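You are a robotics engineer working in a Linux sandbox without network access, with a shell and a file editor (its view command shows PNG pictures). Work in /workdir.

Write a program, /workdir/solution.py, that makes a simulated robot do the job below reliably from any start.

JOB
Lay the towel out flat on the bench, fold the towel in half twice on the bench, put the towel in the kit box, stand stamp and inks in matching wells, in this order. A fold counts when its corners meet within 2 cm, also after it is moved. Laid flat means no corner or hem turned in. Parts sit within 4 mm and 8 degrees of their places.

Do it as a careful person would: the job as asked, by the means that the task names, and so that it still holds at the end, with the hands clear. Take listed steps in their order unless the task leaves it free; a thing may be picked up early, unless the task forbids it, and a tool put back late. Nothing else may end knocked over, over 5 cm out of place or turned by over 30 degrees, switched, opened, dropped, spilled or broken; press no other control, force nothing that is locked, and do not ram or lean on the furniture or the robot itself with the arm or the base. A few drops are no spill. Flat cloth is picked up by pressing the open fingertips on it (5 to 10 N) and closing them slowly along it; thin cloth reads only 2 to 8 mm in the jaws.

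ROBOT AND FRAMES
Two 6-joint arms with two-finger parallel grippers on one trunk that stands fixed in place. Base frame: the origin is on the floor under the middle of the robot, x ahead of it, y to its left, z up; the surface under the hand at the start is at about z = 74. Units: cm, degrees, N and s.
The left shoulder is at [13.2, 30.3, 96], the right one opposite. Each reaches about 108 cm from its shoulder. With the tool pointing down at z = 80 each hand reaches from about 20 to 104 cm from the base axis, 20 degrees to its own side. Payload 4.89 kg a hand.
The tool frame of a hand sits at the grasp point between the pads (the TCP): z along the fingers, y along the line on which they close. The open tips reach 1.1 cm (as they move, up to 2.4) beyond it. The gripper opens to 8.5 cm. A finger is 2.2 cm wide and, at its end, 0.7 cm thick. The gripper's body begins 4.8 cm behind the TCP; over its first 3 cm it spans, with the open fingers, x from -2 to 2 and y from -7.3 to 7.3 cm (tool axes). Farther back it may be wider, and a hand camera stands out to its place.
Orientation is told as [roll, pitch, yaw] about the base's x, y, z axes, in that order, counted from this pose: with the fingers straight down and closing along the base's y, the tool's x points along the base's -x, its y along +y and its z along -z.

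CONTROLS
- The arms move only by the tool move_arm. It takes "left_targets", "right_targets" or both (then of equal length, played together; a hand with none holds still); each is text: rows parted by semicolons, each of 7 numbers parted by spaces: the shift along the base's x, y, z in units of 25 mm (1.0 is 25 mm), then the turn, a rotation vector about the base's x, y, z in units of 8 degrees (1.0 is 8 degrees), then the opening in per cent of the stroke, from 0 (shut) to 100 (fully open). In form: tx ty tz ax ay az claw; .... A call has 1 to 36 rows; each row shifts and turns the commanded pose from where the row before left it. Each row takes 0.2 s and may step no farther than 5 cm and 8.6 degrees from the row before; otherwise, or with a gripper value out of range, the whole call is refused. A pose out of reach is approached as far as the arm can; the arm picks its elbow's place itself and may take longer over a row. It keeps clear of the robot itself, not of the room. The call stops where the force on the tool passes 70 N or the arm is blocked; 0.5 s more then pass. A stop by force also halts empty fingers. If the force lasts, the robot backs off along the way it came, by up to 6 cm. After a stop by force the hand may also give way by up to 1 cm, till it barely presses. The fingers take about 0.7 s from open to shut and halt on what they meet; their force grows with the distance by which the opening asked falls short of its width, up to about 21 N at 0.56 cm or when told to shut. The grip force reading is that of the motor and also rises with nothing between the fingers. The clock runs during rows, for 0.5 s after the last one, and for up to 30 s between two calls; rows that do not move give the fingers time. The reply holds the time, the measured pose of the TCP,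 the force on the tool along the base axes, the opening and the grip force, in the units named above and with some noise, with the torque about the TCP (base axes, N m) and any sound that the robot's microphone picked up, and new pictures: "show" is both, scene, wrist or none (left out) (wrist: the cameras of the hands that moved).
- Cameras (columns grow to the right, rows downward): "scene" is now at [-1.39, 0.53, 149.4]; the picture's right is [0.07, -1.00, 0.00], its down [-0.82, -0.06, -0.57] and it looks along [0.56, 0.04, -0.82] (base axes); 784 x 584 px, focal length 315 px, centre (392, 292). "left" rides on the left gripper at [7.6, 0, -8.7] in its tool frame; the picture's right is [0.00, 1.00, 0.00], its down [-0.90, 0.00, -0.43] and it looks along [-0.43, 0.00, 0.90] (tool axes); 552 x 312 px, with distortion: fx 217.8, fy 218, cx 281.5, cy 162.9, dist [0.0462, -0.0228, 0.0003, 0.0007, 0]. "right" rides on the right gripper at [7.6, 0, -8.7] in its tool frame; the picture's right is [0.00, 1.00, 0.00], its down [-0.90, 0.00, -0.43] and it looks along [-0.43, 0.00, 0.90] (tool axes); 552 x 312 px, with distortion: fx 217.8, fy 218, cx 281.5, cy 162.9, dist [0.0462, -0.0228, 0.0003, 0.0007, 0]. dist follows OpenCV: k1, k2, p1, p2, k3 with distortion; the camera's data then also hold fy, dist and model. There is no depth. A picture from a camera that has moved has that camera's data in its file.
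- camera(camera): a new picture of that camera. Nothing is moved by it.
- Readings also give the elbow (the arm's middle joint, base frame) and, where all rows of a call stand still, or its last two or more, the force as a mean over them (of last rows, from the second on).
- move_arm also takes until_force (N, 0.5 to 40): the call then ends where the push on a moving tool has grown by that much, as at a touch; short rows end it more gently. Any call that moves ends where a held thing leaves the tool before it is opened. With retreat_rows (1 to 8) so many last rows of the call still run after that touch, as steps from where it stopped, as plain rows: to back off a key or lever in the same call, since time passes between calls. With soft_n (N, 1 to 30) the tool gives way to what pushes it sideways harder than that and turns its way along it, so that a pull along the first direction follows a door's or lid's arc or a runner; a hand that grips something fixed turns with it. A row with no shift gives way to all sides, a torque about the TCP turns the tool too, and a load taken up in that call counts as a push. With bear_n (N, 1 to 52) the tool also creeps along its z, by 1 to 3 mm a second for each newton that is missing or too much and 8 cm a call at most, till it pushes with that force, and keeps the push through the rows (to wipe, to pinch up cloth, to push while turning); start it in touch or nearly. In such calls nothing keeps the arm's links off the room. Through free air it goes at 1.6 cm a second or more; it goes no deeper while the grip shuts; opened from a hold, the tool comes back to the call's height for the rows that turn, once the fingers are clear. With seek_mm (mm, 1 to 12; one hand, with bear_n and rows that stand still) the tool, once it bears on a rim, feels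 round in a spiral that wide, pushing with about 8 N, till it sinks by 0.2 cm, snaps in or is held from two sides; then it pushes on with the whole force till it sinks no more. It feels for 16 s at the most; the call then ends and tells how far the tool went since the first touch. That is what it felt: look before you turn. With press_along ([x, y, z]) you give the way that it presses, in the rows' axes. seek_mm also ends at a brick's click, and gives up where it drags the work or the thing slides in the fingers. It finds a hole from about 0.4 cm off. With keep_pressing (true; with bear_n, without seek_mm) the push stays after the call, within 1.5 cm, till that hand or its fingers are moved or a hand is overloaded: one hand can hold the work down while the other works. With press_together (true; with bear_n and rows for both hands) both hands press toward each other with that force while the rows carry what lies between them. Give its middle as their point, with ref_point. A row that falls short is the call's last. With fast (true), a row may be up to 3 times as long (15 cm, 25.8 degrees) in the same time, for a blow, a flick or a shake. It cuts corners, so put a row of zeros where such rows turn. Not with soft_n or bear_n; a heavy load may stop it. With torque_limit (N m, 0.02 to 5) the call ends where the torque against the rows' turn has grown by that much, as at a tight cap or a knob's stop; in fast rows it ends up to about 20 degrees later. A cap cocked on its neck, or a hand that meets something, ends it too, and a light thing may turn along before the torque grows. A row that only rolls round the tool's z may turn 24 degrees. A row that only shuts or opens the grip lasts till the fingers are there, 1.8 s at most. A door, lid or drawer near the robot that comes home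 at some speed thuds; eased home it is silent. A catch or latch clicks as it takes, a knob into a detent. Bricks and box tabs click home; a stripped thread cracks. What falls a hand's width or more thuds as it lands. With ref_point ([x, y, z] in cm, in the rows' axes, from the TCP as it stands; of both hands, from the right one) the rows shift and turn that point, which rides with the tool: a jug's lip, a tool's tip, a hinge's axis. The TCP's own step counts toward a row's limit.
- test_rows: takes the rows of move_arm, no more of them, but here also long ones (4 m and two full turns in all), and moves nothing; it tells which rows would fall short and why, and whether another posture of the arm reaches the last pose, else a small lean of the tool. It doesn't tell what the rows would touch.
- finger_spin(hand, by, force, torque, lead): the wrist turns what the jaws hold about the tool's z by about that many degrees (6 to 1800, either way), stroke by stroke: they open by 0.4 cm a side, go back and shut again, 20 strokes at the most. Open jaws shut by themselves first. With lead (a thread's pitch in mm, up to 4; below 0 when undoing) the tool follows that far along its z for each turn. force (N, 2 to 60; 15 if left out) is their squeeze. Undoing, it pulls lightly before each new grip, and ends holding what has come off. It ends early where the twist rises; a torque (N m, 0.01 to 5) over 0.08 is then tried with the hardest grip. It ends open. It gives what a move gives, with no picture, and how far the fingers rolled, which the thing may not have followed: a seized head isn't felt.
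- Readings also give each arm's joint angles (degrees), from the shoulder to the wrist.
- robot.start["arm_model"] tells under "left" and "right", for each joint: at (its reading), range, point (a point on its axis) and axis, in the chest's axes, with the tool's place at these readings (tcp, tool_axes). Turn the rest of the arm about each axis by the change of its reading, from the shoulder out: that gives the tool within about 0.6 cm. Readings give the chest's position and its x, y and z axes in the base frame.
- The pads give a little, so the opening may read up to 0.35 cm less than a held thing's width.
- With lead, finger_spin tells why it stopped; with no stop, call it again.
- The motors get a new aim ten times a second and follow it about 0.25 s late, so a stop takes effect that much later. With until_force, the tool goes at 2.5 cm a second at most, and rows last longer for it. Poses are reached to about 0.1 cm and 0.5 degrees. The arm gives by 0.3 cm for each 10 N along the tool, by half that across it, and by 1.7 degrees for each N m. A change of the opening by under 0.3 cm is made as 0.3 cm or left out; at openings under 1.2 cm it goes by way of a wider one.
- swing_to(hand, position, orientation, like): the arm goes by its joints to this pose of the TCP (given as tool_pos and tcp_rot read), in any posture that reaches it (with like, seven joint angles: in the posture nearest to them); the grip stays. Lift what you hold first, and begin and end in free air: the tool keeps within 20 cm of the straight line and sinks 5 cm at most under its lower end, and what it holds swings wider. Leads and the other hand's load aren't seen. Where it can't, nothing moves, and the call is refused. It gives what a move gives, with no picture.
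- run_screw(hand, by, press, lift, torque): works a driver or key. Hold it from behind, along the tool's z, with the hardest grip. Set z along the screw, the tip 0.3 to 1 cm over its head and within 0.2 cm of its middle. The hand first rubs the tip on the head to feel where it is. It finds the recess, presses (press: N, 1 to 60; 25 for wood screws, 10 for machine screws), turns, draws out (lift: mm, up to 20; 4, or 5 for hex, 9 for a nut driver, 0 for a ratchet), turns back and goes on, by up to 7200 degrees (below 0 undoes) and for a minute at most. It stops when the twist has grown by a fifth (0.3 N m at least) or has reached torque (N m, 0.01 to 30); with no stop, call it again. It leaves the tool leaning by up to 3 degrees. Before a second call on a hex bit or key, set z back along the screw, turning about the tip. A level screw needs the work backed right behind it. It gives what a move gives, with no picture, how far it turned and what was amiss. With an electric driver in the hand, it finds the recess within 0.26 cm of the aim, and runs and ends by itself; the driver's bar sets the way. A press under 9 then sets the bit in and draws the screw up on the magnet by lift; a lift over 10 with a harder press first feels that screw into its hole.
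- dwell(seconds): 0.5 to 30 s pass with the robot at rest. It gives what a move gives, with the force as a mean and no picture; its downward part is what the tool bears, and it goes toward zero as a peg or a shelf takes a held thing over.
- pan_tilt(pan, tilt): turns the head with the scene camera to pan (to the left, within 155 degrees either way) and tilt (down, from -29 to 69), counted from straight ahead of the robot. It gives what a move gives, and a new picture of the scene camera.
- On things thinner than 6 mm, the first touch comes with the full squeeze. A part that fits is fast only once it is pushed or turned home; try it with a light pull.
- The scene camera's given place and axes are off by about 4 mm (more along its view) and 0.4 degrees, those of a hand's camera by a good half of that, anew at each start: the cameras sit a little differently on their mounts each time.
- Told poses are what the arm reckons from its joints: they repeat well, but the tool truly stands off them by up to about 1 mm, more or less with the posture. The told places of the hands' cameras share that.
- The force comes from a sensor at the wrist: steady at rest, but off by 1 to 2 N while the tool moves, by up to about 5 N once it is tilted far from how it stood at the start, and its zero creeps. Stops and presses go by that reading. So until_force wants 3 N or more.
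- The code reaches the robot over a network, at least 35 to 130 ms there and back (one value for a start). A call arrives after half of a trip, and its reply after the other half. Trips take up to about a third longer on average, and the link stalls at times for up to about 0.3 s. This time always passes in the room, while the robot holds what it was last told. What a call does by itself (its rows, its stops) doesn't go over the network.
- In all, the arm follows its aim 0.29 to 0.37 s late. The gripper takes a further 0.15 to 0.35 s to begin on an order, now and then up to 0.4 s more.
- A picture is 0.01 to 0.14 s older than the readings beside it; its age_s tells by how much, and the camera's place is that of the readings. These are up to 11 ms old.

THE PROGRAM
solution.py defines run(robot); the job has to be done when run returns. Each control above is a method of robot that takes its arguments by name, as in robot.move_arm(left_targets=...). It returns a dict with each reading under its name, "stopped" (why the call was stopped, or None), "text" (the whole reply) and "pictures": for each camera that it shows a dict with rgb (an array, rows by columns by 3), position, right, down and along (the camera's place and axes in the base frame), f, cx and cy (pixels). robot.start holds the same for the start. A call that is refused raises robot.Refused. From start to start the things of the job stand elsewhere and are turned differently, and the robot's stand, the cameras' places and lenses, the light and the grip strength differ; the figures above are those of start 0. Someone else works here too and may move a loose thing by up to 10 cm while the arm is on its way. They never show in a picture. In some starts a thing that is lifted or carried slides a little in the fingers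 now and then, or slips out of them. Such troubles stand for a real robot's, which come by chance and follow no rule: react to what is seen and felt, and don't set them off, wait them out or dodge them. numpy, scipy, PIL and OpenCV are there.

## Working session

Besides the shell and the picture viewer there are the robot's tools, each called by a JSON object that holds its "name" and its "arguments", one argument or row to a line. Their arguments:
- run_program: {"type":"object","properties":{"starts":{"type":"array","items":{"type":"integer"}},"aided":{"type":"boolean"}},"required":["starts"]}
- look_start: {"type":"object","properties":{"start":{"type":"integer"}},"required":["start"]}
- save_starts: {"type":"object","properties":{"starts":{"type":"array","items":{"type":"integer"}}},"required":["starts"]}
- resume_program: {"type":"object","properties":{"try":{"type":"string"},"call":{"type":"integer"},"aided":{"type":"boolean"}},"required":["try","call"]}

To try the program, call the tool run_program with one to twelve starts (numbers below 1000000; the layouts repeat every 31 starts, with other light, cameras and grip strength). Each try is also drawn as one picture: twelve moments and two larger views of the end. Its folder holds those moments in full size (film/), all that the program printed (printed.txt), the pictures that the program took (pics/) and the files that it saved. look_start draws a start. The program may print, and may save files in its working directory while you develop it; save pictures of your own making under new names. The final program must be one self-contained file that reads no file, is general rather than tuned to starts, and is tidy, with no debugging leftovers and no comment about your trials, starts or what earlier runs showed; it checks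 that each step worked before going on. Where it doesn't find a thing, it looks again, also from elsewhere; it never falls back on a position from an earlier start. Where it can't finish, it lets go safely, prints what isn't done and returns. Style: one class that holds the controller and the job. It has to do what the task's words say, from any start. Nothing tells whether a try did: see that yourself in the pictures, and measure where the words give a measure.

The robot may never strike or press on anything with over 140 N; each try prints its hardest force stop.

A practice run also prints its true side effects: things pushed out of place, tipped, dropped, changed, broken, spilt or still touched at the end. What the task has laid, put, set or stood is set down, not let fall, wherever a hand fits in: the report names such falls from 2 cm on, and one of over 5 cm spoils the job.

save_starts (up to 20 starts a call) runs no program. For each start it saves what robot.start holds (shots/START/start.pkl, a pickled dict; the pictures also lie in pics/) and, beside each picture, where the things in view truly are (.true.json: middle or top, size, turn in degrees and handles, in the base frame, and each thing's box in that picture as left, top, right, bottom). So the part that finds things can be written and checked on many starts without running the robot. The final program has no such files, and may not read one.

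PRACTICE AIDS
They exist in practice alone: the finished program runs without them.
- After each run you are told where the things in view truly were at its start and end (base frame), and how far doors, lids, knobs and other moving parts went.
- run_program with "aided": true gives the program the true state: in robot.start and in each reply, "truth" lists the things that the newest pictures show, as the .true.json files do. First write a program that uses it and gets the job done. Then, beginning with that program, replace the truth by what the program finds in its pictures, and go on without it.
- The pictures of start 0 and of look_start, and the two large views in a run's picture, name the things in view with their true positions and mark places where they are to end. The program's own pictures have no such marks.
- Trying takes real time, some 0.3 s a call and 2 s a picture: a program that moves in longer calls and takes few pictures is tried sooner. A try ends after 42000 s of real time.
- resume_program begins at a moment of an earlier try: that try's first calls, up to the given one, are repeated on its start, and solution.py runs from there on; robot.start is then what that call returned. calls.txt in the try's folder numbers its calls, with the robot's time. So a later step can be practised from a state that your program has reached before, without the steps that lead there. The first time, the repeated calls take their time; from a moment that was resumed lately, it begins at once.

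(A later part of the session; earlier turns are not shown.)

{"name": "run_program", "arguments": {
  "starts": [288,289,290,292,295,299,301,302,303,304,305,309],
  "aided": true
}}

```text
start 288: the program ran to its end; ended at 782 s after 310 calls; force stops 0; side effects: none; picture: runs/159_start288/film.png
truly, at the start (base frame, cm): towel middle [85.5, 32.2, 76.3], its own corners [[83.5, 45.6, 74.1], [91.1, 31.8, 74.1], [71.7, 26.9, 74.1], [89.0, 45.1, 74.7]], 20% lying open; bench top [92.3, -29.5, 74.0], turned -90.0 degrees; kit box top [68.8, -21.2, 74.5], turned -90.0 degrees; dot stamp middle [72.2, -46.4, 77.6], turned -174.0 degrees; red ink pot middle [78.7, -45.6, 76.9], turned -84.0 degrees; yellow ink pot middle [65.6, -47.1, 76.9], turned -84.0 degrees; green ink pot middle [59.1, -47.8, 76.9], turned -84.0 degrees; blue ink pot middle [85.3, -44.9, 76.9], turned -84.0 degrees; kit box middle [68.8, -24.5, 75.8], turned -90.0 degrees; ink tray middle [72.2, -46.4, 74.5], turned -84.0 degrees
truly, at the end (base frame, cm): towel middle [69.6, -21.7, 74.8], its own corners [[58.7, -30.0, 74.6], [59.1, -30.5, 75.6], [58.2, -30.4, 74.8], [58.4, -29.9, 74.7]], 27% lying open; bench top [92.3, -29.5, 74.0], turned -90.0 degrees; kit box top [69.1, -21.4, 74.5], turned -90.0 degrees; dot stamp middle [80.1, -35.7, 77.6], turned -180.0 degrees; red ink pot middle [74.2, -35.5, 76.9], turned -84.0 degrees; yellow ink pot middle [68.8, -35.6, 76.9], turned -84.0 degrees; green ink pot middle [63.5, -35.5, 76.9], turned -84.0 degrees; blue ink pot middle [58.0, -35.5, 76.9], turned -84.0 degrees; kit box middle [69.1, -24.7, 75.8], turned -90.0 degrees; ink tray middle [72.2, -46.4, 74.5], turned -84.0 degrees

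start 289: the program ran to its end; ended at 1251 s after 554 calls; force stops 0; side effects: towel is still touched; picture: runs/159_start289/film.png
truly, at the start (base frame, cm): towel middle [85.7, 26.9, 76.7], its own corners [[83.1, 39.9, 74.1], [91.9, 27.6, 74.1], [73.6, 20.5, 74.1], [87.4, 39.4, 76.0]], 18% lying open; bench top [92.3, -29.5, 74.0], turned -90.0 degrees; kit box top [68.8, -21.2, 74.5], turned -90.0 degrees; dot stamp middle [69.5, -47.0, 77.6], turned 172.0 degrees; red ink pot middle [76.1, -47.9, 76.9], turned -98.0 degrees; yellow ink pot middle [63.0, -46.0, 76.9], turned -98.0 degrees; green ink pot middle [56.5, -45.1, 76.9], turned -98.0 degrees; blue ink pot middle [82.6, -48.9, 76.9], turned -98.0 degrees; ink tray middle [69.5, -47.0, 74.5], turned -98.0 degrees; kit box middle [68.8, -24.5, 75.8], turned -90.0 degrees
truly, at the end (base frame, cm): towel middle [74.5, 21.6, 74.1], its own corners [[58.8, -2.4, 74.7], [56.4, 44.0, 74.0], [90.2, 45.7, 74.1], [92.7, -0.7, 75.0]], 100% lying open; bench top [92.3, -29.5, 74.0], turned -90.0 degrees; kit box top [68.8, -21.2, 74.5], turned -90.0 degrees; dot stamp middle [69.5, -47.0, 77.6], turned 172.0 degrees; red ink pot middle [76.1, -47.9, 76.9], turned -98.0 degrees; yellow ink pot middle [63.0, -46.0, 76.9], turned -98.0 degrees; green ink pot middle [56.5, -45.1, 76.9], turned -98.0 degrees; blue ink pot middle [82.6, -48.9, 76.9], turned -98.0 degrees

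start 290: the program ran to its end; ended at 1254 s after 504 calls; force stops 0; side effects: none; picture: runs/159_start290/film.png
truly, at the start (base frame, cm): towel middle [51.0, 49.5, 76.4], its own corners [[47.1, 62.4, 74.2], [57.1, 50.6, 74.1], [39.1, 42.3, 74.1], [48.7, 59.0, 77.1]], 17% lying open; bench top [62.3, -9.5, 74.0], turned -90.0 degrees; kit box top [38.8, -1.2, 74.5], turned -90.0 degrees; dot stamp middle [43.6, -28.6, 77.6], turned 178.0 degrees; red ink pot middle [50.6, -30.0, 76.9], turned -94.0 degrees; yellow ink pot middle [37.0, -28.3, 76.9], turned -92.0 degrees; green ink pot middle [30.4, -28.1, 76.9], turned -92.0 degrees; blue ink pot middle [56.8, -29.2, 76.9], turned -92.0 degrees; ink tray middle [43.6, -28.6, 74.5], turned -92.0 degrees; kit box middle [38.8, -4.5, 75.8], turned -90.0 degrees
truly, at the end (base frame, cm): towel middle [75.7, 4.0, 74.2], its own corners [[58.5, -19.0, 75.1], [59.6, 26.8, 75.9], [93.2, 27.7, 74.4], [92.4, -19.4, 74.5]], 98% lying open; bench top [62.3, -9.5, 74.0], turned -90.0 degrees; kit box top [38.8, -1.2, 74.5], turned -90.0 degrees; dot stamp middle [43.6, -28.6, 77.6], turned 178.0 degrees; red ink pot middle [50.6, -30.0, 76.9], turned -94.0 degrees; yellow ink pot middle [37.0, -28.3, 76.9], turned -92.0 degrees; green ink pot middle [30.4, -28.1, 76.9], turned -92.0 degrees; blue ink pot middle [56.8, -29.2, 76.9], turned -92.0 degrees

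start 292: the program ran to its end; ended at 1250 s after 489 calls; force stops 0; side effects: towel is still touched; picture: runs/159_start292/film.png
truly, at the start (base frame, cm): towel middle [46.3, 68.1, 76.6], its own corners [[41.5, 80.5, 74.1], [52.8, 69.6, 74.1], [33.2, 57.7, 74.1], [46.9, 77.6, 78.0]], 17% lying open; bench top [62.3, 10.5, 74.0], turned -90.0 degrees; kit box top [38.8, 18.8, 74.5], turned -90.0 degrees; dot stamp middle [41.3, -6.8, 77.6], turned 175.0 degrees; red ink pot middle [47.9, -7.4, 76.9], turned -95.0 degrees; yellow ink pot middle [34.5, -5.0, 76.9], turned -176.0 degrees; green ink pot middle [28.2, -5.7, 76.9], turned -95.0 degrees; blue ink pot middle [54.5, -7.9, 76.9], turned -95.0 degrees; kit box middle [38.8, 15.5, 75.8], turned -90.0 degrees; ink tray middle [41.3, -6.8, 74.5], turned -95.0 degrees
truly, at the end (base frame, cm): towel middle [73.8, 54.0, 108.7], its own corners [[69.0, 56.7, 121.6], [73.7, 52.1, 85.5], [77.4, 51.1, 85.3], [74.3, 54.6, 126.7]], 8% lying open; bench top [62.3, 10.5, 74.0], turned -90.0 degrees; kit box top [39.0, 18.8, 74.5], turned -90.0 degrees; dot stamp middle [41.3, -6.8, 77.6], turned 175.0 degrees; red ink pot middle [47.9, -7.4, 76.9], turned -95.0 degrees; yellow ink pot middle [34.5, -5.0, 76.9], turned -176.0 degrees; green ink pot middle [28.2, -5.7, 76.9], turned -95.0 degrees; blue ink pot middle [54.5, -7.9, 76.9], turned -95.0 degrees; yellow t-shirt middle [57.0, -47.5, 76.2], its own corners (two of the hem, then the upper outer ends) [[51.9, -49.8, 74.3], [57.4, -46.9, 74.2], [60.2, -53.7, 74.1], [52.6, -36.0, 74.1]], the middle of its top edge [61.5, -44.0, 74.2], 22% lying open

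start 295: the program ran to its end; ended at 1255 s after 446 calls; force stops 0; side effects: none; picture: runs/159_start295/film.png
truly, at the start (base frame, cm): towel middle [68.4, 85.1, 77.0], its own corners [[62.0, 96.3, 74.1], [74.4, 87.3, 74.1], [59.4, 74.8, 74.1], [69.8, 95.5, 79.1]], 14% lying open; bench top [72.3, 20.5, 74.0], turned -90.0 degrees; kit box top [48.8, 28.8, 74.5], turned -90.0 degrees; dot stamp middle [53.6, 0.7, 77.6], turned 176.0 degrees; red ink pot middle [60.2, 0.2, 76.9], turned -94.0 degrees; yellow ink pot middle [47.0, 1.2, 76.9], turned -94.0 degrees; green ink pot middle [40.4, 1.6, 76.9], turned -94.0 degrees; blue ink pot middle [66.8, -0.2, 76.9], turned -94.0 degrees; ink tray middle [53.6, 0.7, 74.5], turned -94.0 degrees; kit box middle [48.8, 25.5, 75.8], turned -90.0 degrees
truly, at the end (base frame, cm): towel middle [77.9, 0.2, 74.9], its own corners [[75.6, -18.8, 75.7], [73.9, 25.9, 74.1], [93.5, 10.5, 74.1], [77.2, -14.8, 75.5]], 44% lying open; bench top [72.3, 20.5, 74.0], turned -90.0 degrees; kit box top [48.8, 28.8, 74.5], turned -90.0 degrees; dot stamp middle [53.6, 0.7, 77.6], turned 176.0 degrees; red ink pot middle [60.2, 0.2, 76.9], turned -94.0 degrees; yellow ink pot middle [47.0, 1.2, 76.9], turned -94.0 degrees; green ink pot middle [40.4, 1.6, 76.9], turned -94.0 degrees; blue ink pot middle [66.7, -0.2, 76.9], turned -94.0 degrees; yellow t-shirt middle [67.0, -37.5, 76.2], its own corners (two of the hem, then the upper outer ends) [[61.9, -39.8, 74.3], [67.4, -36.9, 74.2], [70.2, -43.7, 74.1], [62.6, -26.0, 74.1]], the middle of its top edge [71.5, -34.0, 74.2], 22% lying open; kit box middle [48.8, 25.5, 75.8], turned -90.0 degrees; ink tray middle [53.6, 0.7, 74.5], turned -94.0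 degrees

start 299: the program ran to its end; ended at 1235 s after 483 calls; force stops 0; side effects: none; picture: runs/159_start299/film.png
truly, at the start (base frame, cm): towel middle [70.8, 36.2, 76.4], its own corners [[61.5, 46.6, 74.1], [75.8, 38.7, 74.1], [60.4, 23.9, 74.2], [73.9, 42.9, 74.1]], 18% lying open; bench top [77.3, -24.5, 74.0], turned -90.0 degrees; kit box top [53.8, -16.2, 74.5], turned -90.0 degrees; dot stamp middle [57.4, -41.1, 77.6], turned 177.0 degrees; red ink pot middle [63.9, -41.5, 76.9], turned -93.0 degrees; yellow ink pot middle [50.8, -40.8, 76.9], turned -93.0 degrees; green ink pot middle [44.2, -40.4, 76.9], turned -93.0 degrees; blue ink pot middle [70.5, -41.9, 76.9], turned -93.0 degrees; ink tray middle [57.4, -41.1, 74.5], turned -93.0 degrees; kit box middle [53.8, -19.5, 75.8], turned -90.0 degrees
truly, at the end (base frame, cm): towel middle [54.7, -15.2, 74.9], its own corners [[43.7, -7.0, 74.6], [44.1, -6.6, 75.4], [42.8, -7.3, 74.7], [43.3, -7.1, 74.7]], 27% lying open; bench top [77.3, -24.5, 74.0], turned -90.0 degrees; kit box top [54.2, -15.9, 74.5], turned -90.0 degrees; dot stamp middle [65.3, -30.0, 77.6], turned -180.0 degrees; red ink pot middle [59.6, -30.0, 76.9], turned -94.0 degrees; yellow ink pot middle [54.1, -30.0, 76.9], turned -93.0 degrees; green ink pot middle [48.8, -30.0, 76.9], turned -93.0 degrees; blue ink pot middle [43.4, -30.1, 76.9], turned -93.0 degrees; ink tray middle [57.4, -41.1, 74.5], turned -93.0 degrees; kit box middle [54.3, -19.2, 75.8], turned -90.0 degrees

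start 301: the program ran to its end; ended at 1253 s after 486 calls; force stops 0; side effects: none; picture: runs/159_start301/film.png
truly, at the start (base frame, cm): towel middle [74.1, 66.5, 76.9], its own corners [[65.5, 76.5, 74.1], [79.3, 69.9, 74.2], [66.8, 53.8, 74.1], [70.6, 76.8, 79.0]], 16% lying open; bench top [77.3, 10.5, 74.0], turned -90.0 degrees; kit box top [53.8, 18.8, 74.5], turned -90.0 degrees; dot stamp middle [54.7, -8.7, 77.6], turned 175.0 degrees; red ink pot middle [61.3, -9.2, 76.9], turned -95.0 degrees; yellow ink pot middle [48.2, -8.1, 76.9], turned -95.0 degrees; green ink pot middle [41.6, -7.6, 76.9], turned -95.0 degrees; blue ink pot middle [66.9, -8.7, 76.9], turned -12.0 degrees; ink tray middle [54.7, -8.7, 74.5], turned -95.0 degrees; kit box middle [53.8, 15.5, 75.8], turned -90.0 degrees
truly, at the end (base frame, cm): towel middle [85.4, 1.9, 74.3], its own corners [[99.9, 26.5, 74.4], [104.1, -19.0, 75.6], [70.0, -22.0, 74.9], [70.8, 19.0, 74.3]], 91% lying open; bench top [77.3, 10.5, 74.0], turned -90.0 degrees; kit box top [53.8, 18.8, 74.5], turned -90.0 degrees; dot stamp middle [54.7, -8.7, 77.6], turned 175.0 degrees; red ink pot middle [61.3, -9.2, 76.9], turned -95.0 degrees; yellow ink pot middle [48.2, -8.1, 76.9], turned -95.0 degrees; green ink pot middle [41.6, -7.6, 76.9], turned -95.0 degrees; blue ink pot middle [66.9, -8.7, 76.9], turned -12.0 degrees

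start 302: the program ran to its end; ended at 1251 s after 509 calls; force stops 0; side effects: kit green is still touched; picture: runs/159_start302/film.png
truly, at the start (base frame, cm): towel middle [60.9, 83.1, 76.4], its own corners [[50.8, 92.6, 74.1], [65.0, 87.1, 74.1], [55.0, 70.6, 74.1], [64.1, 92.9, 74.1]], 19% lying open; bench top [72.3, 20.5, 74.0], turned -90.0 degrees; kit box top [48.8, 28.8, 74.5], turned -90.0 degrees; dot stamp middle [53.7, 2.9, 77.6], turned -172.0 degrees; red ink pot middle [60.2, 3.8, 76.9], turned -82.0 degrees; yellow ink pot middle [47.2, 2.0, 76.9], turned -82.0 degrees; green ink pot middle [40.6, 1.1, 76.9], turned -82.0 degrees; blue ink pot middle [66.8, 4.6, 76.9], turned -82.0 degrees; ink tray middle [53.7, 2.9, 74.5], turned -82.0 degrees; kit box middle [48.8, 25.5, 75.8], turned -90.0 degrees
truly, at the end (base frame, cm): towel middle [47.6, 29.6, 74.9], its own corners [[58.6, 37.7, 76.3], [57.8, 38.5, 74.6], [58.5, 38.1, 74.7], [58.9, 37.9, 74.6]], 26% lying open; bench top [72.3, 20.5, 74.0], turned -90.0 degrees; kit box top [48.5, 28.8, 74.5], turned -91.0 degrees; dot stamp middle [59.3, 14.4, 77.6], turned -179.0 degrees; red ink pot middle [53.5, 14.6, 76.9], turned -81.0 degrees; yellow ink pot middle [48.1, 14.6, 76.9], turned -82.0 degrees; green ink pot middle [42.7, 14.7, 77.0], turned -82.0 degrees; kit box middle [48.5, 25.5, 75.8], turned -91.0 degrees; ink tray middle [53.7, 2.9, 74.5], turned -82.0 degrees

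start 303: the program ran to its end; ended at 1254 s after 555 calls; force stops 0; side effects: none; picture: runs/159_start303/film.png
truly, at the start (base frame, cm): towel middle [92.6, 33.0, 76.5], its own corners [[83.5, 43.1, 74.1], [97.8, 35.4, 74.1], [86.5, 18.6, 74.1], [91.1, 41.8, 77.3]], 16% lying open; bench top [97.3, -24.5, 74.0], turned -90.0 degrees; kit box top [73.8, -16.2, 74.5], turned -90.0 degrees; dot stamp middle [74.7, -40.8, 77.6], turned 175.0 degrees; red ink pot middle [81.3, -41.4, 76.9], turned -95.0 degrees; yellow ink pot middle [68.1, -40.2, 76.9], turned -95.0 degrees; green ink pot middle [61.6, -39.5, 76.9], turned -95.0 degrees; blue ink pot middle [87.9, -42.1, 76.9], turned -95.0 degrees; ink tray middle [74.7, -40.8, 74.5], turned -95.0 degrees; kit box middle [73.8, -19.5, 75.8], turned -90.0 degrees
truly, at the end (base frame, cm): towel middle [81.1, 23.7, 74.1], its own corners [[64.7, -0.5, 74.1], [63.1, 46.2, 74.9], [97.0, 47.9, 74.6], [97.6, 2.4, 74.1]], 100% lying open; bench top [97.3, -24.5, 74.0], turned -90.0 degrees; kit box top [73.8, -16.2, 74.5], turned -90.0 degrees; dot stamp middle [74.7, -40.8, 77.6], turned 175.0 degrees; red ink pot middle [81.3, -41.4, 76.9], turned -95.0 degrees; green ink pot middle [61.6, -39.5, 76.9], turned -95.0 degrees; blue ink pot middle [87.9, -42.1, 76.9], turned -95.0 degrees; kit box middle [73.8, -19.5, 75.8], turned -90.0 degrees; ink tray middle [74.7, -40.8, 74.5], turned -95.0 degrees

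start 304: the program ran to its end; ended at 1250 s after 491 calls; force stops 0; side effects: none; picture: runs/159_start304/film.png
truly, at the start (base frame, cm): towel middle [76.7, 16.5, 76.3], its own corners [[73.8, 28.4, 74.1], [82.9, 17.0, 74.1], [65.1, 9.1, 74.1], [75.8, 28.2, 74.4]], 16% lying open; bench top [82.3, -39.5, 74.0], turned -90.0 degrees; kit box top [58.8, -31.2, 74.5], turned -90.0 degrees; dot stamp middle [60.2, -56.6, 77.6], turned 173.0 degrees; red ink pot middle [66.8, -57.3, 76.9], turned -97.0 degrees; yellow ink pot middle [53.7, -55.8, 76.9], turned -97.0 degrees; green ink pot middle [48.0, -56.3, 76.9], turned -50.0 degrees; blue ink pot middle [73.3, -58.1, 76.9], turned -97.0 degrees; kit box middle [58.8, -34.5, 75.8], turned -90.0 degrees; ink tray middle [60.2, -56.6, 74.5], turned -97.0 degrees
truly, at the end (base frame, cm): towel middle [65.9, 7.4, 74.2], its own corners [[48.4, 29.6, 74.7], [50.1, -15.9, 74.1], [83.0, -15.4, 74.8], [82.4, 30.7, 75.0]], 97% lying open; bench top [82.3, -39.5, 74.0], turned -90.0 degrees; kit box top [59.1, -31.2, 74.5], turned -90.0 degrees; kit box middle [59.1, -34.5, 75.8], turned -90.0 degrees

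start 305: the program ran to its end; ended at 1252 s after 523 calls; force stops 0; side effects: none; picture: runs/159_start305/film.png
truly, at the start (base frame, cm): towel middle [58.1, 37.4, 76.6], its own corners [[52.1, 49.3, 74.1], [64.3, 38.7, 74.1], [48.4, 27.5, 74.1], [56.6, 47.9, 75.9]], 17% lying open; bench top [72.3, -19.5, 74.0], turned -90.0 degrees; kit box top [48.8, -11.2, 74.5], turned -90.0 degrees; dot stamp middle [50.6, -39.0, 77.6], turned 180.0 degrees; red ink pot middle [57.2, -39.1, 76.9], turned -90.0 degrees; yellow ink pot middle [43.7, -40.0, 76.9], turned 153.0 degrees; green ink pot middle [37.4, -39.0, 76.9], turned -90.0 degrees; blue ink pot middle [63.8, -39.1, 76.9], turned -90.0 degrees; ink tray middle [50.6, -39.0, 74.5], turned -90.0 degrees; kit box middle [48.8, -14.5, 75.8], turned -90.0 degrees
truly, at the end (base frame, cm): towel middle [77.2, 27.4, 74.2], its own corners [[54.9, 8.9, 74.1], [66.1, 52.2, 76.1], [99.4, 46.7, 74.4], [87.7, 1.4, 74.1]], 98% lying open; bench top [72.3, -19.5, 74.0], turned -90.0 degrees; kit box top [48.8, -11.2, 74.5], turned -90.0 degrees; yellow ink pot middle [43.7, -40.0, 76.9], turned 153.0 degrees; green ink pot middle [37.4, -39.0, 76.9], turned -90.0 degrees; kit box middle [48.8, -14.5, 75.8], turned -90.0 degrees

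start 309: the program ran to its end; ended at 1251 s after 510 calls; force stops 0; side effects: none; picture: runs/159_start309/film.png
truly, at the start (base frame, cm): towel middle [73.1, 32.9, 76.6], its own corners [[70.7, 45.4, 74.1], [79.3, 33.9, 74.1], [62.5, 26.7, 74.1], [72.0, 45.1, 76.0]], 15% lying open; bench top [82.3, -29.5, 74.0], turned -90.0 degrees; kit box top [58.8, -21.2, 74.5], turned -90.0 degrees; dot stamp middle [62.8, -48.6, 77.6], turned 170.0 degrees; red ink pot middle [69.3, -49.7, 76.9], turned -100.0 degrees; yellow ink pot middle [56.3, -47.5, 76.9], turned -100.0 degrees; green ink pot middle [49.8, -46.4, 76.9], turned -100.0 degrees; blue ink pot middle [75.8, -50.8, 76.9], turned -100.0 degrees; ink tray middle [62.8, -48.6, 74.5], turned -100.0 degrees; kit box middle [58.8, -24.5, 75.8], turned -90.0 degrees
truly, at the end (base frame, cm): towel middle [51.2, 19.0, 74.3], its own corners [[43.4, -3.0, 74.1], [43.6, 40.5, 75.3], [43.6, 40.4, 75.6], [43.9, -2.2, 75.7]], 46% lying open; bench top [82.3, -29.5, 74.0], turned -90.0 degrees; kit box top [59.2, -21.2, 74.5], turned -90.0 degrees; kit box middle [59.2, -24.5, 75.8], turned -90.0 degrees
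```

```bash
cd /workdir && for d in runs/159_start*; do echo "== ${d##*start}"; grep -E '^>> (K ..\.see|TRY|ERR|FLAT|BOXED|V )' $d/log.txt | sed -E 's/^>> //; s/K (..)\.see ([0-9]+) .*\| ([0-9.]+\/[0-9.]+) \|.*/\1 \2 \3/; s/^V .. [0-9]+ sides/ s/; s/ area.*//; s/TRY [0-9]+ (..) (\S+) (.) lean (\S+) hem (\S+).*/T\1 \5/; s/ERR Beginning the towel again/E/; s/  +/ /g' | tr '\n' ';' | sed 's/ 0\./ ./g'; echo; done; cat dev/fl.py
```

```text
== 288
FLAT 110 247;f1 128 .4/0.5; s 17.2 47.6 17.3 47.9 miss .1 .3 .4 .3 stray .3;f1 140 .4/0.5; s 17.2 47.3 17.3 47.3 miss .0 .3 .3 .0 stray .2;Tf2 .40>0.29;f1 160 .4/0.7; s 17.0 47.6 17.2 47.3 miss .0 .3 .3 .0 stray .2;Tf2 .32>0.32;f1 179 5.0/5.0; s 17.2 46.6 17.1 47.3 miss .4 .1 .2 .2 stray .3;Tf2 .61>0.61;f2 197 1.1/1.4; s 24.1 17.9 24.4 17.1 miss .3 .5 .7 .1 stray .5;Tbx .80>0.40;bx 219 .9/1.3; s 24.5 18.3 24.6 17.5 miss .3 .5 .7 .3 stray .4;BOXED 219 588;ERR The job is done.;
== 289
ERR EXC TimeoutError: late;
== 290
FLAT 132 308;f1 152 .4/1.0; s 17.3 47.6 17.4 47.8 miss .2 .2 .0 .3 stray .2;f1 164 .4/1.0; s 17.4 47.5 17.4 47.5 miss .2 .1 .1 .5 stray .3;Tf2 .43>0.41;f2 182 1.0/1.8; s 24.0 17.6 24.5 17.4 miss .2 .1 .4 .2 stray .3;Tbx .76>0.59;bx 206 2.5/2.5; s 24.7 19.2 24.8 17.2 miss .2 .8 1.7 .1 stray 1.3;bx 213 2.5/2.6; s 24.8 18.8 25.0 17.3 miss .3 .8 1.8 .1 stray 1.4;E: its corners don't meet.;ERR EXC TimeoutError: late;
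== 292
FLAT 129 263;f1 149 .4/0.4; s 17.3 47.7 17.3 47.7 miss .3 .2 .2 .6 stray .4;f1 161 .3/0.3; s 17.3 47.5 17.3 47.7 miss .3 .0 .1 .5 stray .3;Tf2 .45>0.39;f2 179 1.3/1.3; s 24.1 17.5 24.4 17.5 miss .3 .1 .6 .1 stray .5;Tbx .84>0.59;bx 203 2.3/2.4; s 24.6 19.2 25.2 17.1 miss .1 .8 2.0 .2 stray 1.4;bx 205 2.3/2.4; s 24.5 19.1 25.3 17.2 miss .2 .7 2.0 .3 stray 1.4;E: its corners don't meet.;FLAT 384 928;f1 404 .4/0.7; s 17.4 47.7 17.2 47.7 miss .3 .2 .1 .6 stray .4;f1 416 .4/0.7; s 17.3 47.4 17.3 47.7 miss .2 .0 .1 .7 stray .5;Tf2 .81>0.45;f2 434 1.6/1.6; s 24.1 17.7 24.4 17.3 miss .3 .2 .9 .1 stray .7;Tbx .81>0.59;bx 458 1.9/1.9; s 24.5 19.0 24.8 17.1 miss .2 .8 1.6 .1 stray 1.3;bx 463 1.6/1.6; s 24.6 18.3 24.9 17.2 miss .4 .7 1.3 .1 stray 1.0;E: its corners don't meet.;ERR EXC TimeoutError: late;
== 295
FLAT 106 240;f1 128 .6/1.3; s 17.2 47.3 17.5 48.8 miss .7 .1 .1 .5 stray .5;f1 137 .6/1.3; s 17.1 47.4 17.3 47.5 miss .8 .1 .1 .1 stray .6;Tf2 .20>0.20;f1 159 .7/1.3; s 17.1 47.5 17.2 47.3 miss .6 .1 .2 .1 stray .4;Tf2 .85>0.85;f1 181 4.8/4.9; s 17.2 47.6 17.2 46.5 miss .2 .4 .3 .1 stray .4;Tf2 .60>0.25;f1 206 3.9/4.0; s 17.1 47.6 17.1 47.2 miss .3 .1 .2 .2 stray .4;Tf2 .20>0.20;f1 228 2.9/3.0; s 17.0 47.7 17.1 47.3 miss .4 .1 .3 .1 stray .3;Tf2 .25>0.25;f1 248 2.1/2.2; s 17.0 47.7 17.1 47.4 miss .4 .0 .3 .0 stray .3;Tf2 .55>0.25;f1 272 1.4/1.6; s 16.9 47.7 17.2 47.4 miss .3 .1 .3 .1 stray .2;Tf2 .25>0.25;f1 295 1.6/1.7; s 17.1 47.6 17.2 47.0 miss .3 .1 .2 .1 stray .3;Tf2 .53>0.20;f1 317 1.0/1.4; s 17.1 47.7 17.1 47.2 miss .4 .2 .2 .1 stray .3;Tf2 .55>0.25;f1 340 1.3/1.7; s 17.0 47.7 17.1 47.5 miss .5 .1 .3 .1 stray .3;Tf2 .25>0.25;f1 362 4.8/4.8; s 17.2 47.6 17.1 46.6 miss .2 .4 .3 .2 stray .4;Tf2 .25>0.25;f1 384 8.0/8.0; s 17.3 47.7 17.4 45.0 miss .1 .9 1.6 .1 stray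 1.6;E: the two hands can't carry the towel from where it lies.;ERR EXC TimeoutError: late;
== 299
FLAT 114 252;f1 134 .8/1.1; s 17.6 47.7 17.1 47.7 miss .5 .2 .1 .1 stray .4;f1 146 .8/1.1; s 17.4 47.4 17.2 47.5 miss .4 .1 .0 .7 stray .5;Tf2 .35>0.35;f2 163 1.6/2.2; s 24.0 18.2 24.0 17.4 miss .1 1.2 .1 .3 stray .8;Tbx .45>0.38;bx 185 2.2/2.8; s 24.5 19.2 24.1 17.5 miss .2 1.1 .3 .4 stray .8;bx 192 2.2/2.5; s 24.6 19.0 24.2 17.5 miss .0 1.2 .5 .3 stray .8;E: its corners don't meet.;FLAT 320 802;f1 340 .4/0.4; s 17.3 47.8 17.4 47.5 miss .6 .1 .2 .7 stray .4;f1 352 .4/0.5; s 17.2 47.2 17.4 47.5 miss .6 .1 .1 .7 stray .5;Tf2 .45>0.45;f2 369 .7/0.8; s 24.2 17.3 24.1 17.5 miss .0 .4 .3 .2 stray .2;Tbx .77>0.28;bx 391 1.5/1.6; s 24.8 17.9 24.5 17.7 miss .2 1.0 .1 .4 stray .8;BOXED 391 1030;ERR The job is done.;
== 301
FLAT 170 366;f1 190 2.2/2.4; s 17.6 48.3 17.2 48.2 miss .6 .4 .7 .7 stray .6;f1 207 2.3/2.5; s 17.7 47.3 17.5 48.4 miss .5 .2 .4 .8 stray .5;Tf2 .21>0.21;f1 229 2.3/2.4; s 17.5 47.6 17.4 48.4 miss .4 .5 .4 1.1 stray .8;Tf2 .40>0.27;f1 252 2.3/2.4; s 17.5 47.8 17.2 48.6 miss .3 .5 .4 1.2 stray .9;Tf2 .27>0.27;f1 274 2.2/2.4; s 17.5 47.7 17.2 48.7 miss .3 .5 .3 1.2 stray 1.0;Tf2 .36>0.27;f1 297 2.3/2.5; s 17.6 47.7 17.2 48.8 miss .2 .5 .3 1.3 stray 1.1;Tf2 .40>0.27;f1 320 2.3/2.5; s 17.6 47.6 17.3 48.9 miss .4 .5 .4 1.3 stray 1.1;Tf2 .36>0.36;f2 339 2.0/2.2; s 24.5 17.4 24.3 18.6 miss .8 .4 .0 1.1 stray .8;Tbx .97>0.97;bx 363 1.8/2.4; s 25.3 18.1 24.9 19.3 miss 1.2 .7 .0 1.0 stray .9;bx 368 1.8/2.4; s 25.3 18.0 24.9 19.3 miss 1.2 .5 .1 1.2 stray 1.0;E: its corners don't meet.;ERR EXC TimeoutError: late;
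== 302
FLAT 73 141;f1 97 1.3/1.3; s 17.7 46.9 17.8 47.4 miss .4 1.4 .4 .3 stray 1.0;f1 112 1.3/1.3; s 17.7 46.7 17.2 47.5 miss .1 1.2 .2 .3 stray .9;Tf2 .35>0.35;f2 131 1.5/1.5; s 24.2 17.5 24.7 18.1 miss .8 .0 .2 .3 stray .6;Tbx .60>0.40;bx 156 2.1/2.1; s 24.8 17.4 24.7 19.0 miss 1.9 .2 .4 .7 stray 1.4;bx 161 2.1/2.1; s 24.7 17.5 24.7 18.8 miss 1.7 .2 .3 .2 stray 1.3;E: its corners don't meet.;FLAT 355 835;f1 379 1.2/1.5; s 17.8 46.8 17.2 47.5 miss .1 .9 .8 .2 stray .7;f1 394 1.2/1.5; s 17.6 46.2 17.2 47.8 miss .1 .5 .6 .6 stray .6;Tf2 .35>0.35;f2 413 2.2/2.4; s 24.4 17.4 24.5 18.3 miss .7 .1 .1 .4 stray .5;Tbx .45>0.35;bx 438 1.2/2.0; s 24.5 17.6 24.7 17.9 miss .6 .1 .2 .1 stray .4;BOXED 438 1100;ERR EXC TimeoutError: late;
== 303
FLAT 231 510;f1 251 6.8/6.8; s 19.0 48.2 16.7 48.0 miss 1.1 1.2 .6 .1 stray 1.0;f1 263 6.1/6.1; s 19.2 49.4 17.3 47.3 miss .5 2.4 .5 .1 stray 1.9;E: its corners don't meet.;FLAT 552 1237;ERR EXC TimeoutError: late;
== 304
FLAT 83 175;f1 101 .4/1.2; s 16.9 47.6 17.4 47.4 miss .0 .7 .6 .1 stray .5;f1 113 .5/1.2; s 17.0 47.7 17.4 47.4 miss .0 .5 .6 .1 stray .5;Tf2 .48>0.48;f2 131 .5/1.5; s 24.2 17.5 24.0 17.3 miss .2 .2 .4 .1 stray .3;Tbx .73>0.35;bx 153 2.4/2.5; s 24.4 19.0 24.8 17.3 miss .2 .7 1.4 .4 stray 1.0;bx 158 2.4/2.5; s 24.4 18.7 24.9 17.5 miss .2 .9 1.5 .5 stray 1.1;E: its corners don't meet.;FLAT 253 622;f1 271 .5/0.7; s 17.0 47.4 17.3 47.9 miss .2 .4 .4 .4 stray .5;f1 284 .5/0.7; s 17.0 47.6 17.4 47.5 miss .1 .3 .4 .1 stray .4;Tf2 .20>0.20;f1 303 .5/0.7; s 17.0 47.5 17.1 47.6 miss .1 .1 .3 .1 stray .2;Tf2 .40>0.40;f2 321 1.1/1.1; s 24.3 17.9 24.0 17.1 miss .1 .7 .2 .1 stray .6;Tbx .40>0.33;bx 343 1.2/1.2; s 24.6 18.8 24.2 17.2 miss .3 1.0 .6 .2 stray .7;bx 348 1.2/1.2; s 24.5 18.6 24.5 17.1 miss .2 .8 .7 .1 stray .6;E: its corners don't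 meet.;ERR EXC TimeoutError: late;
== 305
FLAT 312 677;f1 332 .5/0.5; s 17.5 48.0 17.4 48.1 miss .4 .2 .1 .7 stray .4;f1 344 .5/0.5; s 17.5 47.8 17.3 47.8 miss .4 .1 .1 .4 stray .6;Tf2 .36>0.36;f2 365 1.0/1.6; s 17.6 23.9 17.6 24.1 miss .4 .1 .2 .1 stray .4;Tbx .32>0.32;bx 388 2.4/2.5; s 24.7 18.9 24.8 17.7 miss .5 .3 1.5 .2 stray 1.0;bx 395 2.1/2.1; s 24.7 18.5 24.8 17.8 miss .4 .4 1.3 .3 stray .9;E: its corners don't meet.;ERR EXC TimeoutError: late;
== 309
FLAT 208 445;f1 226 .5/1.0; s 17.1 47.4 17.4 47.7 miss .2 .5 .3 .2 stray .4;f1 238 .5/1.0; s 17.0 47.1 17.4 47.6 miss .0 .4 .2 .1 stray .2;Tf2 .43>0.40;f2 256 1.7/2.4; s 23.1 17.6 25.0 17.4 miss .3 .4 1.2 .1 stray .8;Tbx .79>0.40;bx 279 2.7/2.7; s 24.6 18.7 24.8 17.1 miss .2 .7 1.6 .2 stray 1.2;bx 286 2.7/2.8; s 24.5 18.4 25.0 17.3 miss .2 .9 1.6 .4 stray 1.1;E: its corners don't meet.;FLAT 467 1110;f1 485 .9/1.9; s 17.1 47.4 17.3 47.6 miss .2 .9 .9 .2 stray .7;f1 497 .9/1.9; s 17.0 47.3 17.3 47.3 miss .1 .7 .7 .0 stray .5;Tf2 .25>0.25;ERR EXC TimeoutError: late;
# compact story of the flattening: python3 dev/fl.py 156_217 ...
import sys,re,json
for a in sys.argv[1:]:
    o=[]; t=0
    for l in open('runs/%s_start%s/log.txt'%tuple(a.split('_'))):
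        m=re.match(r'(\d+) t(\d+)',l)
        if m: t=m[2]; n=m[1]
        w=l.split()
        if not l.startswith('>>'): continue
        if w[1]=='CORN' and w[2]=='scan': o.append('[%s:'%w[3]+' '.join('c%d %.1f(z%.1f,%.1f)'%(i,c[3],c[2],(c[0]**2+c[1]**2)**.5) for i,c in enumerate(json.loads(w[4])) if c[3]>.75 or abs(c[0])+abs(c[1])>2)+']')
        elif w[1]=='SEEN' and int(w[4])<93: o.append('a'+w[4])
        elif w[1]=='SCOOP': o.append('i')
        elif w[1]=='spread' and w[2]!='FAILED': o.append('SPR%s@%s'%('f' if w[4]=='1' else 'n',t))
        elif w[1]=='span': o.append('s'+w[2][:2])
        elif 'FAILED' in l: o.append('X(%s %s)'%(w[1],' '.join(w[5:])[-28:]))
        elif w[1] in('trail','slide','FLAT','ERR','put_down','BOXED'): o.append(w[1]+'@'+t)
    print(a,' '.join(o))
```

```bash
cd /workdir && for d in runs/159_start*; do grep -E '^>> (K (f2\.see|bx)|PLAN (wall|down).*span 1|TRY [0-9]+ bx)' $d/log.txt | grep -v 'bx.pin' | sed -E "s/^>> //; s/^K f2.see/${d##*start} f2/; s/^K bx.//; s/ \| top.*//; s/  +/ /g; s/([ -])0\./\1./g; s/ sense 1\/1//; s/TRY [0-9]+ bx -.2//; s/ F .*//" ; done; grep -E 'neatened/shove' runs/159_start{290,304,305,309}/log.txt | cut -d: -f2- | cut -c1-150
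```

```text
288 f2 197 len -.6 -.1 .1 -.9 out .2 -.3 .3 .4 at 22.3 17.0 z .0 .0 .2 .9 | 1.1/1.4
PLAN wall [75.6, 5.2, -1.9]>[79,-21,0] c0.7 span 16.1 drop 21.5 [-90,0,-9,0] [90,0,0,10]
 r lean 0 hem .80>0.40 closed .67>0.51
hang 212 len -.1 .0 .0 -2.0 out -.1 -.2 .2 1.4 at 22.5 16.1 | 2.4/3.1
see 219 len -.4 -.1 .1 -.8 out -.1 -.2 .2 .3 at 20.8 17.4 z .5 .6 .7 1.5 | .9/1.3
PLAN wall [70.8, 5.8, -91.0]>[78,-1,0] c3.1 sense -1/-1 span 16.2 drop 21.7 [90,7,7,-20] [-90,-7,-7,-30]
290 f2 182 len -.8 -.1 .1 -.2 out .5 -.1 .1 -.1 at 20.9 17.4 z .0 .6 .8 1.6 | 1.0/1.8
PLAN wall [78.0, -2.2, 2.2]>[49,-1,0] c0.7 span 16.1 drop 21.4 [-90,0,0,10] [90,0,0,10]
 r lean 0 hem .76>0.59 closed .81>0.43
hang 198 len -.0 -.0 .0 -2.3 out .4 -.0 .0 .4 at 22.3 16.4 | 4.8/5.3
see 206 len -.4 -.2 .2 -1.7 out .2 .1 -.1 1.6 at 21.1 17.4 z .5 1.1 1.2 1.7 | 2.5/2.5
see 213 len -.3 -.3 .3 -1.5 out .3 .1 -.2 1.6 at 22.8 15.5 z .5 1.2 1.2 1.8 | 2.5/2.6
PLAN wall [73.7, .9, -93.8]>[78,19,0] c3.6 sense -1/-1 span 16.1 drop 21.7 [90,7,7,-30] [-90,-7,-7,-10]
292 f2 179 len -1.1 -.1 .1 -.2 out .5 -.2 .1 .3 at 21.0 17.4 z .1 .0 .5 .6 | 1.3/1.3
PLAN wall [78.0, 17.7, 1.8]>[49,19,0] c1.0 span 16.1 drop 21.4 [-90,0,0,10] [90,0,0,10]
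 r lean 0 hem .84>0.59 closed .64>0.39
hang 195 len -.1 .1 -.1 -2.1 out .4 .1 -.1 1.3 at 22.2 16.5 | 2.7/3.5
see 203 len -.6 -.3 .3 -1.5 out .6 .1 -.1 1.4 at 20.9 17.8 z .5 .6 1.1 .8 | 2.3/2.4
see 205 len -.6 -.3 .3 -1.5 out .6 .1 -.1 1.4 at 20.9 17.8 z .5 .6 1.1 .8 | 2.3/2.4
PLAN wall [73.9, 2.9, -90.2]>[78,19,0] c3.6 sense -1/-1 span 16.2 drop 21.7 [90,7,7,-30] [-90,-7,-7,-10]
292 f2 434 len -.7 -.1 .1 -1.3 out .7 -.2 .2 .8 at 20.7 17.7 z .0 .2 .5 .7 | 1.6/1.6
PLAN wall [78.2, 17.9, 4.2]>[49,19,0] c1.0 span 16.3 drop 21.4 [-90,0,0,10] [90,0,0,10]
 r lean 0 hem .81>0.59 closed .81>0.39
hang 450 len .3 .2 -.2 -2.5 out .2 -.0 .0 1.4 at 22.3 16.0 | 1.7/3.3
see 458 len -.2 -.1 .1 -1.4 out .4 -.1 .1 1.1 at 21.0 17.4 z .5 .8 1.2 1.2 | 1.9/1.9
see 463 len -.2 -.1 .2 -1.1 out .4 .0 .0 1.0 at 22.4 15.7 z .5 .7 1.0 1.0 | 1.6/1.6
299 f2 163 len -.6 -.1 .1 -.2 out 1.1 .3 -.4 -.2 at 21.5 17.3 z .0 .0 1.1 1.8 | 1.6/2.2
PLAN wall [60.8, 10.8, -2.0]>[64,-16,0] c0.3 span 16.3 drop 21.2 [-90,0,0,10] [90,0,0,10]
 l lean 0 hem .45>0.38 closed .63>0.38
hang 177 len -.2 .0 .0 -.9 out .9 .7 -.7 -.7 at 22.2 15.2 | 4.2/4.2
see 185 len -.4 -.1 .1 -.5 out 1.3 .8 -.8 -.5 at 21.3 15.6 z .5 .5 1.6 2.5 | 2.2/2.8
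see 192 len -.4 -.1 .1 -.4 out 1.3 .8 -.8 -.5 at 22.6 14.3 z .5 .5 1.5 2.2 | 2.2/2.5
299 f2 369 len -.6 -.1 .1 -.4 out .1 -.1 .1 -.0 at 21.9 17.6 z .0 .1 .3 .6 | .7/0.8
PLAN wall [60.7, 10.9, -1.3]>[64,-16,0] c0.3 span 16.1 drop 21.3 [-90,0,0,10] [90,0,0,10]
 l lean 0 hem .77>0.28 closed .35>0.32
hang 383 len -.6 -.1 .1 -1.9 out .3 .2 -.2 1.3 at 22.2 16.4 | 3.0/3.3
see 391 len -.7 -.2 .2 -1.1 out .2 .1 -.1 .6 at 21.0 17.1 z .5 .6 .6 1.3 | 1.5/1.6
301 f2 339 len -1.7 -.1 .1 .0 out -.3 -.7 .7 -.6 at 22.1 17.1 z .1 .0 .0 1.5 | 2.0/2.2
PLAN wall [49.4, -24.4, -179.8]>[43,19,-180] c2.5 span 16.4 drop 21.6 [90,0,0,0] [-90,0,0,10]
 l lean 0 hem .97>0.97 closed .63>0.63
hang 355 len .3 .4 -.4 .1 out -1.4 -.8 .8 -.8 at 21.0 17.2 | 2.6/2.6
see 363 len -.2 .2 -.2 .3 out -.9 -.8 .8 -.9 at 20.6 17.5 z .5 .5 .5 2.1 | 1.8/2.4
see 368 len -.4 .1 -.1 .3 out -.9 -.8 .8 -1.0 at 22.0 16.2 z .5 .5 .5 2.0 | 1.8/2.4
302 f2 131 len -1.3 -.2 .2 -1.0 out .4 -.2 .2 -.1 at 22.4 16.2 z .1 .1 .3 .5 | 1.5/1.5
PLAN wall [47.2, -15.6, 189.5]>[38,29,-180] c2.8 span 16.4 drop 21.6 [90,0,0,-10] [-90,0,0,10]
 l lean 0 hem .60>0.40 closed .33>0.28
hang 148 len -.1 -.1 .1 -2.6 out -.3 .1 -.1 .8 at 22.6 16.5 | 1.8/3.2
see 156 len -.4 -.1 .1 -1.9 out .0 .0 .0 .6 at 21.3 17.1 z .6 .8 1.0 .5 | 2.1/2.1
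see 161 len -.4 -.1 .1 -1.8 out .2 .1 -.1 .8 at 23.3 14.8 z .6 .7 .9 .5 | 2.1/2.1
302 f2 413 len -1.8 -.2 .2 -.2 out 1.1 -.1 .1 .4 at 22.3 16.7 z .0 .0 .0 1.6 | 2.2/2.4
PLAN wall [45.9, -17.1, 193.2]>[38,29,-180] c2.8 span 16.3 drop 21.7 [90,0,0,-10] [-90,0,0,10]
 l lean 0 hem .45>0.35 closed .35>0.33
hang 430 len -.7 .1 -.1 -.7 out .3 .2 -.2 -.3 at 22.4 16.0 | 3.4/3.4
see 438 len -.8 -.2 .2 -.1 out .5 .2 -.2 -.2 at 20.5 17.8 z .5 .6 .5 2.2 | 1.2/2.0
304 f2 131 len -.4 -.1 .1 -.3 out .1 .1 -.1 -.2 at 22.0 17.0 z .0 .2 .3 1.5 | .5/1.5
PLAN wall [65.9, 1.7, -.9]>[69,-31,0] c0.5 span 16.0 drop 21.3 [-90,0,0,0] [90,0,0,10]
 r lean 0 hem .73>0.35 closed .40>0.35
hang 146 len -.5 -.0 .0 -2.5 out -.2 .2 -.2 1.7 at 22.3 16.3 | 2.8/3.5
see 153 len -.6 -.1 .1 -1.8 out .2 .1 -.1 1.4 at 20.7 17.3 z .5 .6 .8 1.6 | 2.4/2.5
see 158 len -.7 -.2 .2 -1.7 out .3 .1 -.1 1.5 at 22.1 15.8 z .5 .6 .8 1.6 | 2.4/2.5
304 f2 321 len -.5 .0 .0 -.7 out -.1 -.4 .4 .4 at 21.8 17.3 z .0 .4 .7 .5 | 1.1/1.1
PLAN wall [66.1, 1.8, .1]>[69,-31,0] c0.6 span 16.0 drop 21.3 [-90,0,0,0] [90,0,0,10]
 r lean 0 hem .40>0.33 closed .35>0.33
hang 336 len .2 .0 -.0 -3.0 out -.8 -.3 .3 1.7 at 22.2 16.3 | 4.4/5.5
see 343 len -.4 -.1 .1 -.9 out -.3 -.3 .3 .5 at 21.0 17.0 z .5 .9 1.1 .8 | 1.2/1.2
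see 348 len -.4 -.1 .1 -.8 out -.3 -.3 .3 .6 at 21.6 16.2 z .5 .9 1.1 .9 | 1.2/1.2
PLAN wall [52.8, 30.1, -89.1]>[49,25,90] c3.0 sense -1/-1 span 16.2 drop 21.8 [90,7,-2,-20] [-90,0,0,-10]
305 f2 365 len -.8 -.2 .1 .1 out .5 -.2 .2 .6 at 20.5 17.2 z .0 .0 1.1 1.3 | 1.0/1.6
PLAN wall [49.8, 25.0, 91.3]>[59,-11,0] c1.6 span 16.1 drop 21.2 [-90,0,0,10] [90,7,7,0]
 r lean 7 hem .32>0.32 closed .60>0.60
hang 380 len -.2 .0 -.0 -2.7 out .5 -.3 .3 2.3 at 22.0 15.9 | 3.9/4.7
see 388 len -.3 -.1 .1 -1.1 out .7 -.2 .2 1.9 at 21.4 15.4 z .5 .5 1.7 1.2 | 2.4/2.5
see 395 len -.3 -.1 .1 -.8 out .6 -.2 .2 1.7 at 21.9 14.9 z .5 .5 1.5 1.1 | 2.1/2.1
309 f2 256 len -.2 .0 .0 -1.1 out .1 -.6 .6 .8 at 22.1 16.8 z .0 .0 1.0 1.7 | 1.7/2.4
PLAN wall [65.5, 3.9, 1.5]>[69,-21,0] c0.3 span 16.1 drop 21.3 [-90,0,0,10] [90,0,0,10]
 r lean 0 hem .79>0.40 closed .65>0.40
hang 271 len .0 -.1 .1 -2.7 out .1 .2 -.2 1.0 at 22.3 15.9 | 4.7/5.4
see 279 len -.7 -.2 .2 -2.1 out .3 .1 -.1 1.4 at 20.6 17.5 z .5 .5 1.2 1.7 | 2.7/2.7
see 286 len -.6 -.2 .2 -2.0 out .4 .1 -.1 1.5 at 21.3 16.8 z .5 .5 1.2 1.7 | 2.7/2.8
208 t566 r1581 neatened/shove/travel  r[32.0,-9.0,75.7,45.0,0.3,-0.0] F[0.0,0.2,0.2] w0.0 
209 t568 r1589 neatened/shove/play  r[30.3,-7.3,75.0,45.0,0.3,-0.0] F[1.5,-0.3,2.9] w0.0 
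210 t570 r1593 neatened/shove/lift  r[30.3,-7.3,81.9,45.0,0.3,-0.0] F[-0.2,-0.1,-0.2] w0.0 
154 t406 r1427 neatened/shove/travel  r[52.5,-38.3,75.7,-135.0,-0.3,-0.1] F[-0.7,0.0,0.3] w0.0 
155 t409 r1434 neatened/shove/play  r[51.1,-36.8,74.9,-135.1,-0.1,-0.3] F[0.6,-0.6,2.8] w0.0 
156 t410 r1437 neatened/shove/lift  r[51.1,-36.8,81.8,-135.1,-0.1,-0.1] F[-0.4,-0.2,-1.4] w0.0 
344 t914 r2551 neatened/shove/travel  r[51.7,-37.1,75.7,-134.6,0.2,0.2] F[-0.5,0.4,-0.3] w0.0 
345 t917 r2561 neatened/shove/play  r[51.2,-36.4,74.9,-134.6,0.4,0.1] F[1.7,-0.8,4.0] w0.0 
346 t918 r2565 neatened/shove/lift  r[51.1,-36.4,81.7,-134.6,0.1,0.1] F[-0.7,0.6,-1.2] w0.0 
390 t931 r2118 neatened/shove/travel  r[41.1,-16.5,75.7,44.8,0.1,-0.1] F[-0.5,-0.3,0.7] w0.0 
391 t934 r2124 neatened/shove/play  r[39.7,-15.0,74.9,44.8,0.1,-0.1] F[0.8,-1.2,4.4] w0.0 
392 t936 r2127 neatened/shove/lift  r[39.6,-15.0,81.8,44.8,0.1,-0.1] F[-0.7,-0.1,0.2] w0.0 
281 t673 r1644 neatened/shove/travel  r[52.6,-28.6,75.7,45.0,0.2,-0.1] F[-0.7,-0.2,1.3] w0.0 
282 t675 r1649 neatened/shove/play  r[51.0,-27.1,75.0,45.0,0.2,-0.1] F[0.3,-0.2,3.0] w0.0 
283 t677 r1652 neatened/shove/lift  r[51.0,-27.0,82.0,45.0,0.3,-0.0] F[0.2,-0.3,0.4] w0.0 
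```

```bash
cd /workdir && cat dev/top.py | head -30; python3 dev/top.py 39,-1,17 159_290:206 159_290:213; cp tmp/a.png tmp/b1.png; python3 dev/top.py 59,-31,17 159_304:153 159_304:158; cp tmp/a.png tmp/b2.png; python3 dev/top.py 49,-11,17 159_305:388 159_305:395; python3 -c "
import cv2,numpy as np
cv2.imwrite('tmp/a.png',np.vstack([cv2.imread('tmp/%s.png'%n) for n in('b1','b2','a')]))"
```

```text
# rectified views with a 1 cm ruler: python3 dev/top.py X,Y,HALF 152_223:18 ...
import sys,json,glob,pickle,numpy as np,cv2
sys.path.insert(0,'dev'); from t5 import recs
ims=[]
for a in sys.argv[1:]:
    if ':' not in a: X,Y,h=map(float,a.split(',')); continue
    r,n=a.split(':'); d='runs/%s_start%s'%tuple(r.split('_')); n=int(n); S=list(recs(d))
    K=np.array([s for s in S if s[0]==n][0][3].get('towel',{}).get('own_corners',[]))
    cams=[s[0] for s in S if s[1] in('camera','pan_tilt')]; P=sorted(glob.glob(d+'/pics/*.png'))[-len(cams):]
    p=P[max(i for i,c in enumerate(cams) if c<=n)]; J=json.load(open(p[:-4]+'.json')); im=cv2.imread(p)
    A=np.array([J['right'],J['down'],J['along']]); c=np.array([X,Y]) if X else np.round(J['position'][:2]); N=400; s=N/2/h
    g=np.dstack([*np.mgrid[c[0]+h:c[0]-h:N*1j,c[1]+h:c[1]-h:N*1j],np.full((N,N),74.25)])
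    pr=lambda X:cv2.projectPoints(((X.reshape(-1,3)-J['position'])@A.T),np.zeros(3),np.zeros(3),np.array([[J['f'],0,J['cx']-.5],[0,J.get('fy',J['f']),J['cy']-.5],[0,0,1]]),np.array(J.get('dist',[0]*5),float))[0]
    o=cv2.remap(im,pr(g).reshape(N,N,2).astype('f'),None,cv2.INTER_CUBIC)
    for k in K: cv2.circle(o,(int((c[1]+h-k[1])*s),int((c[0]+h-k[0])*s)),3,(255,0,255))
    for x in range(int(c[0]-h),int(c[0]+h)+1):
        v=int((c[0]+h-x)*s); cv2.line(o,(N//2-2,v),(N//2+2,v),(0,0,255))
        if x%5==0: cv2.putText(o,str(x),(N//2+4,v+4),0,.35,(0,0,255))
    cv2.putText(o,a,(3,12),0,.45,(0,0,0)); ims.append(o)
m=min(len(ims),4)
while len(ims)%m: ims.append(0*ims[0])
cv2.imwrite('tmp/a.png',np.vstack([np.hstack(ims[i:i+m]) for i in range(0,len(ims),m)]))
```

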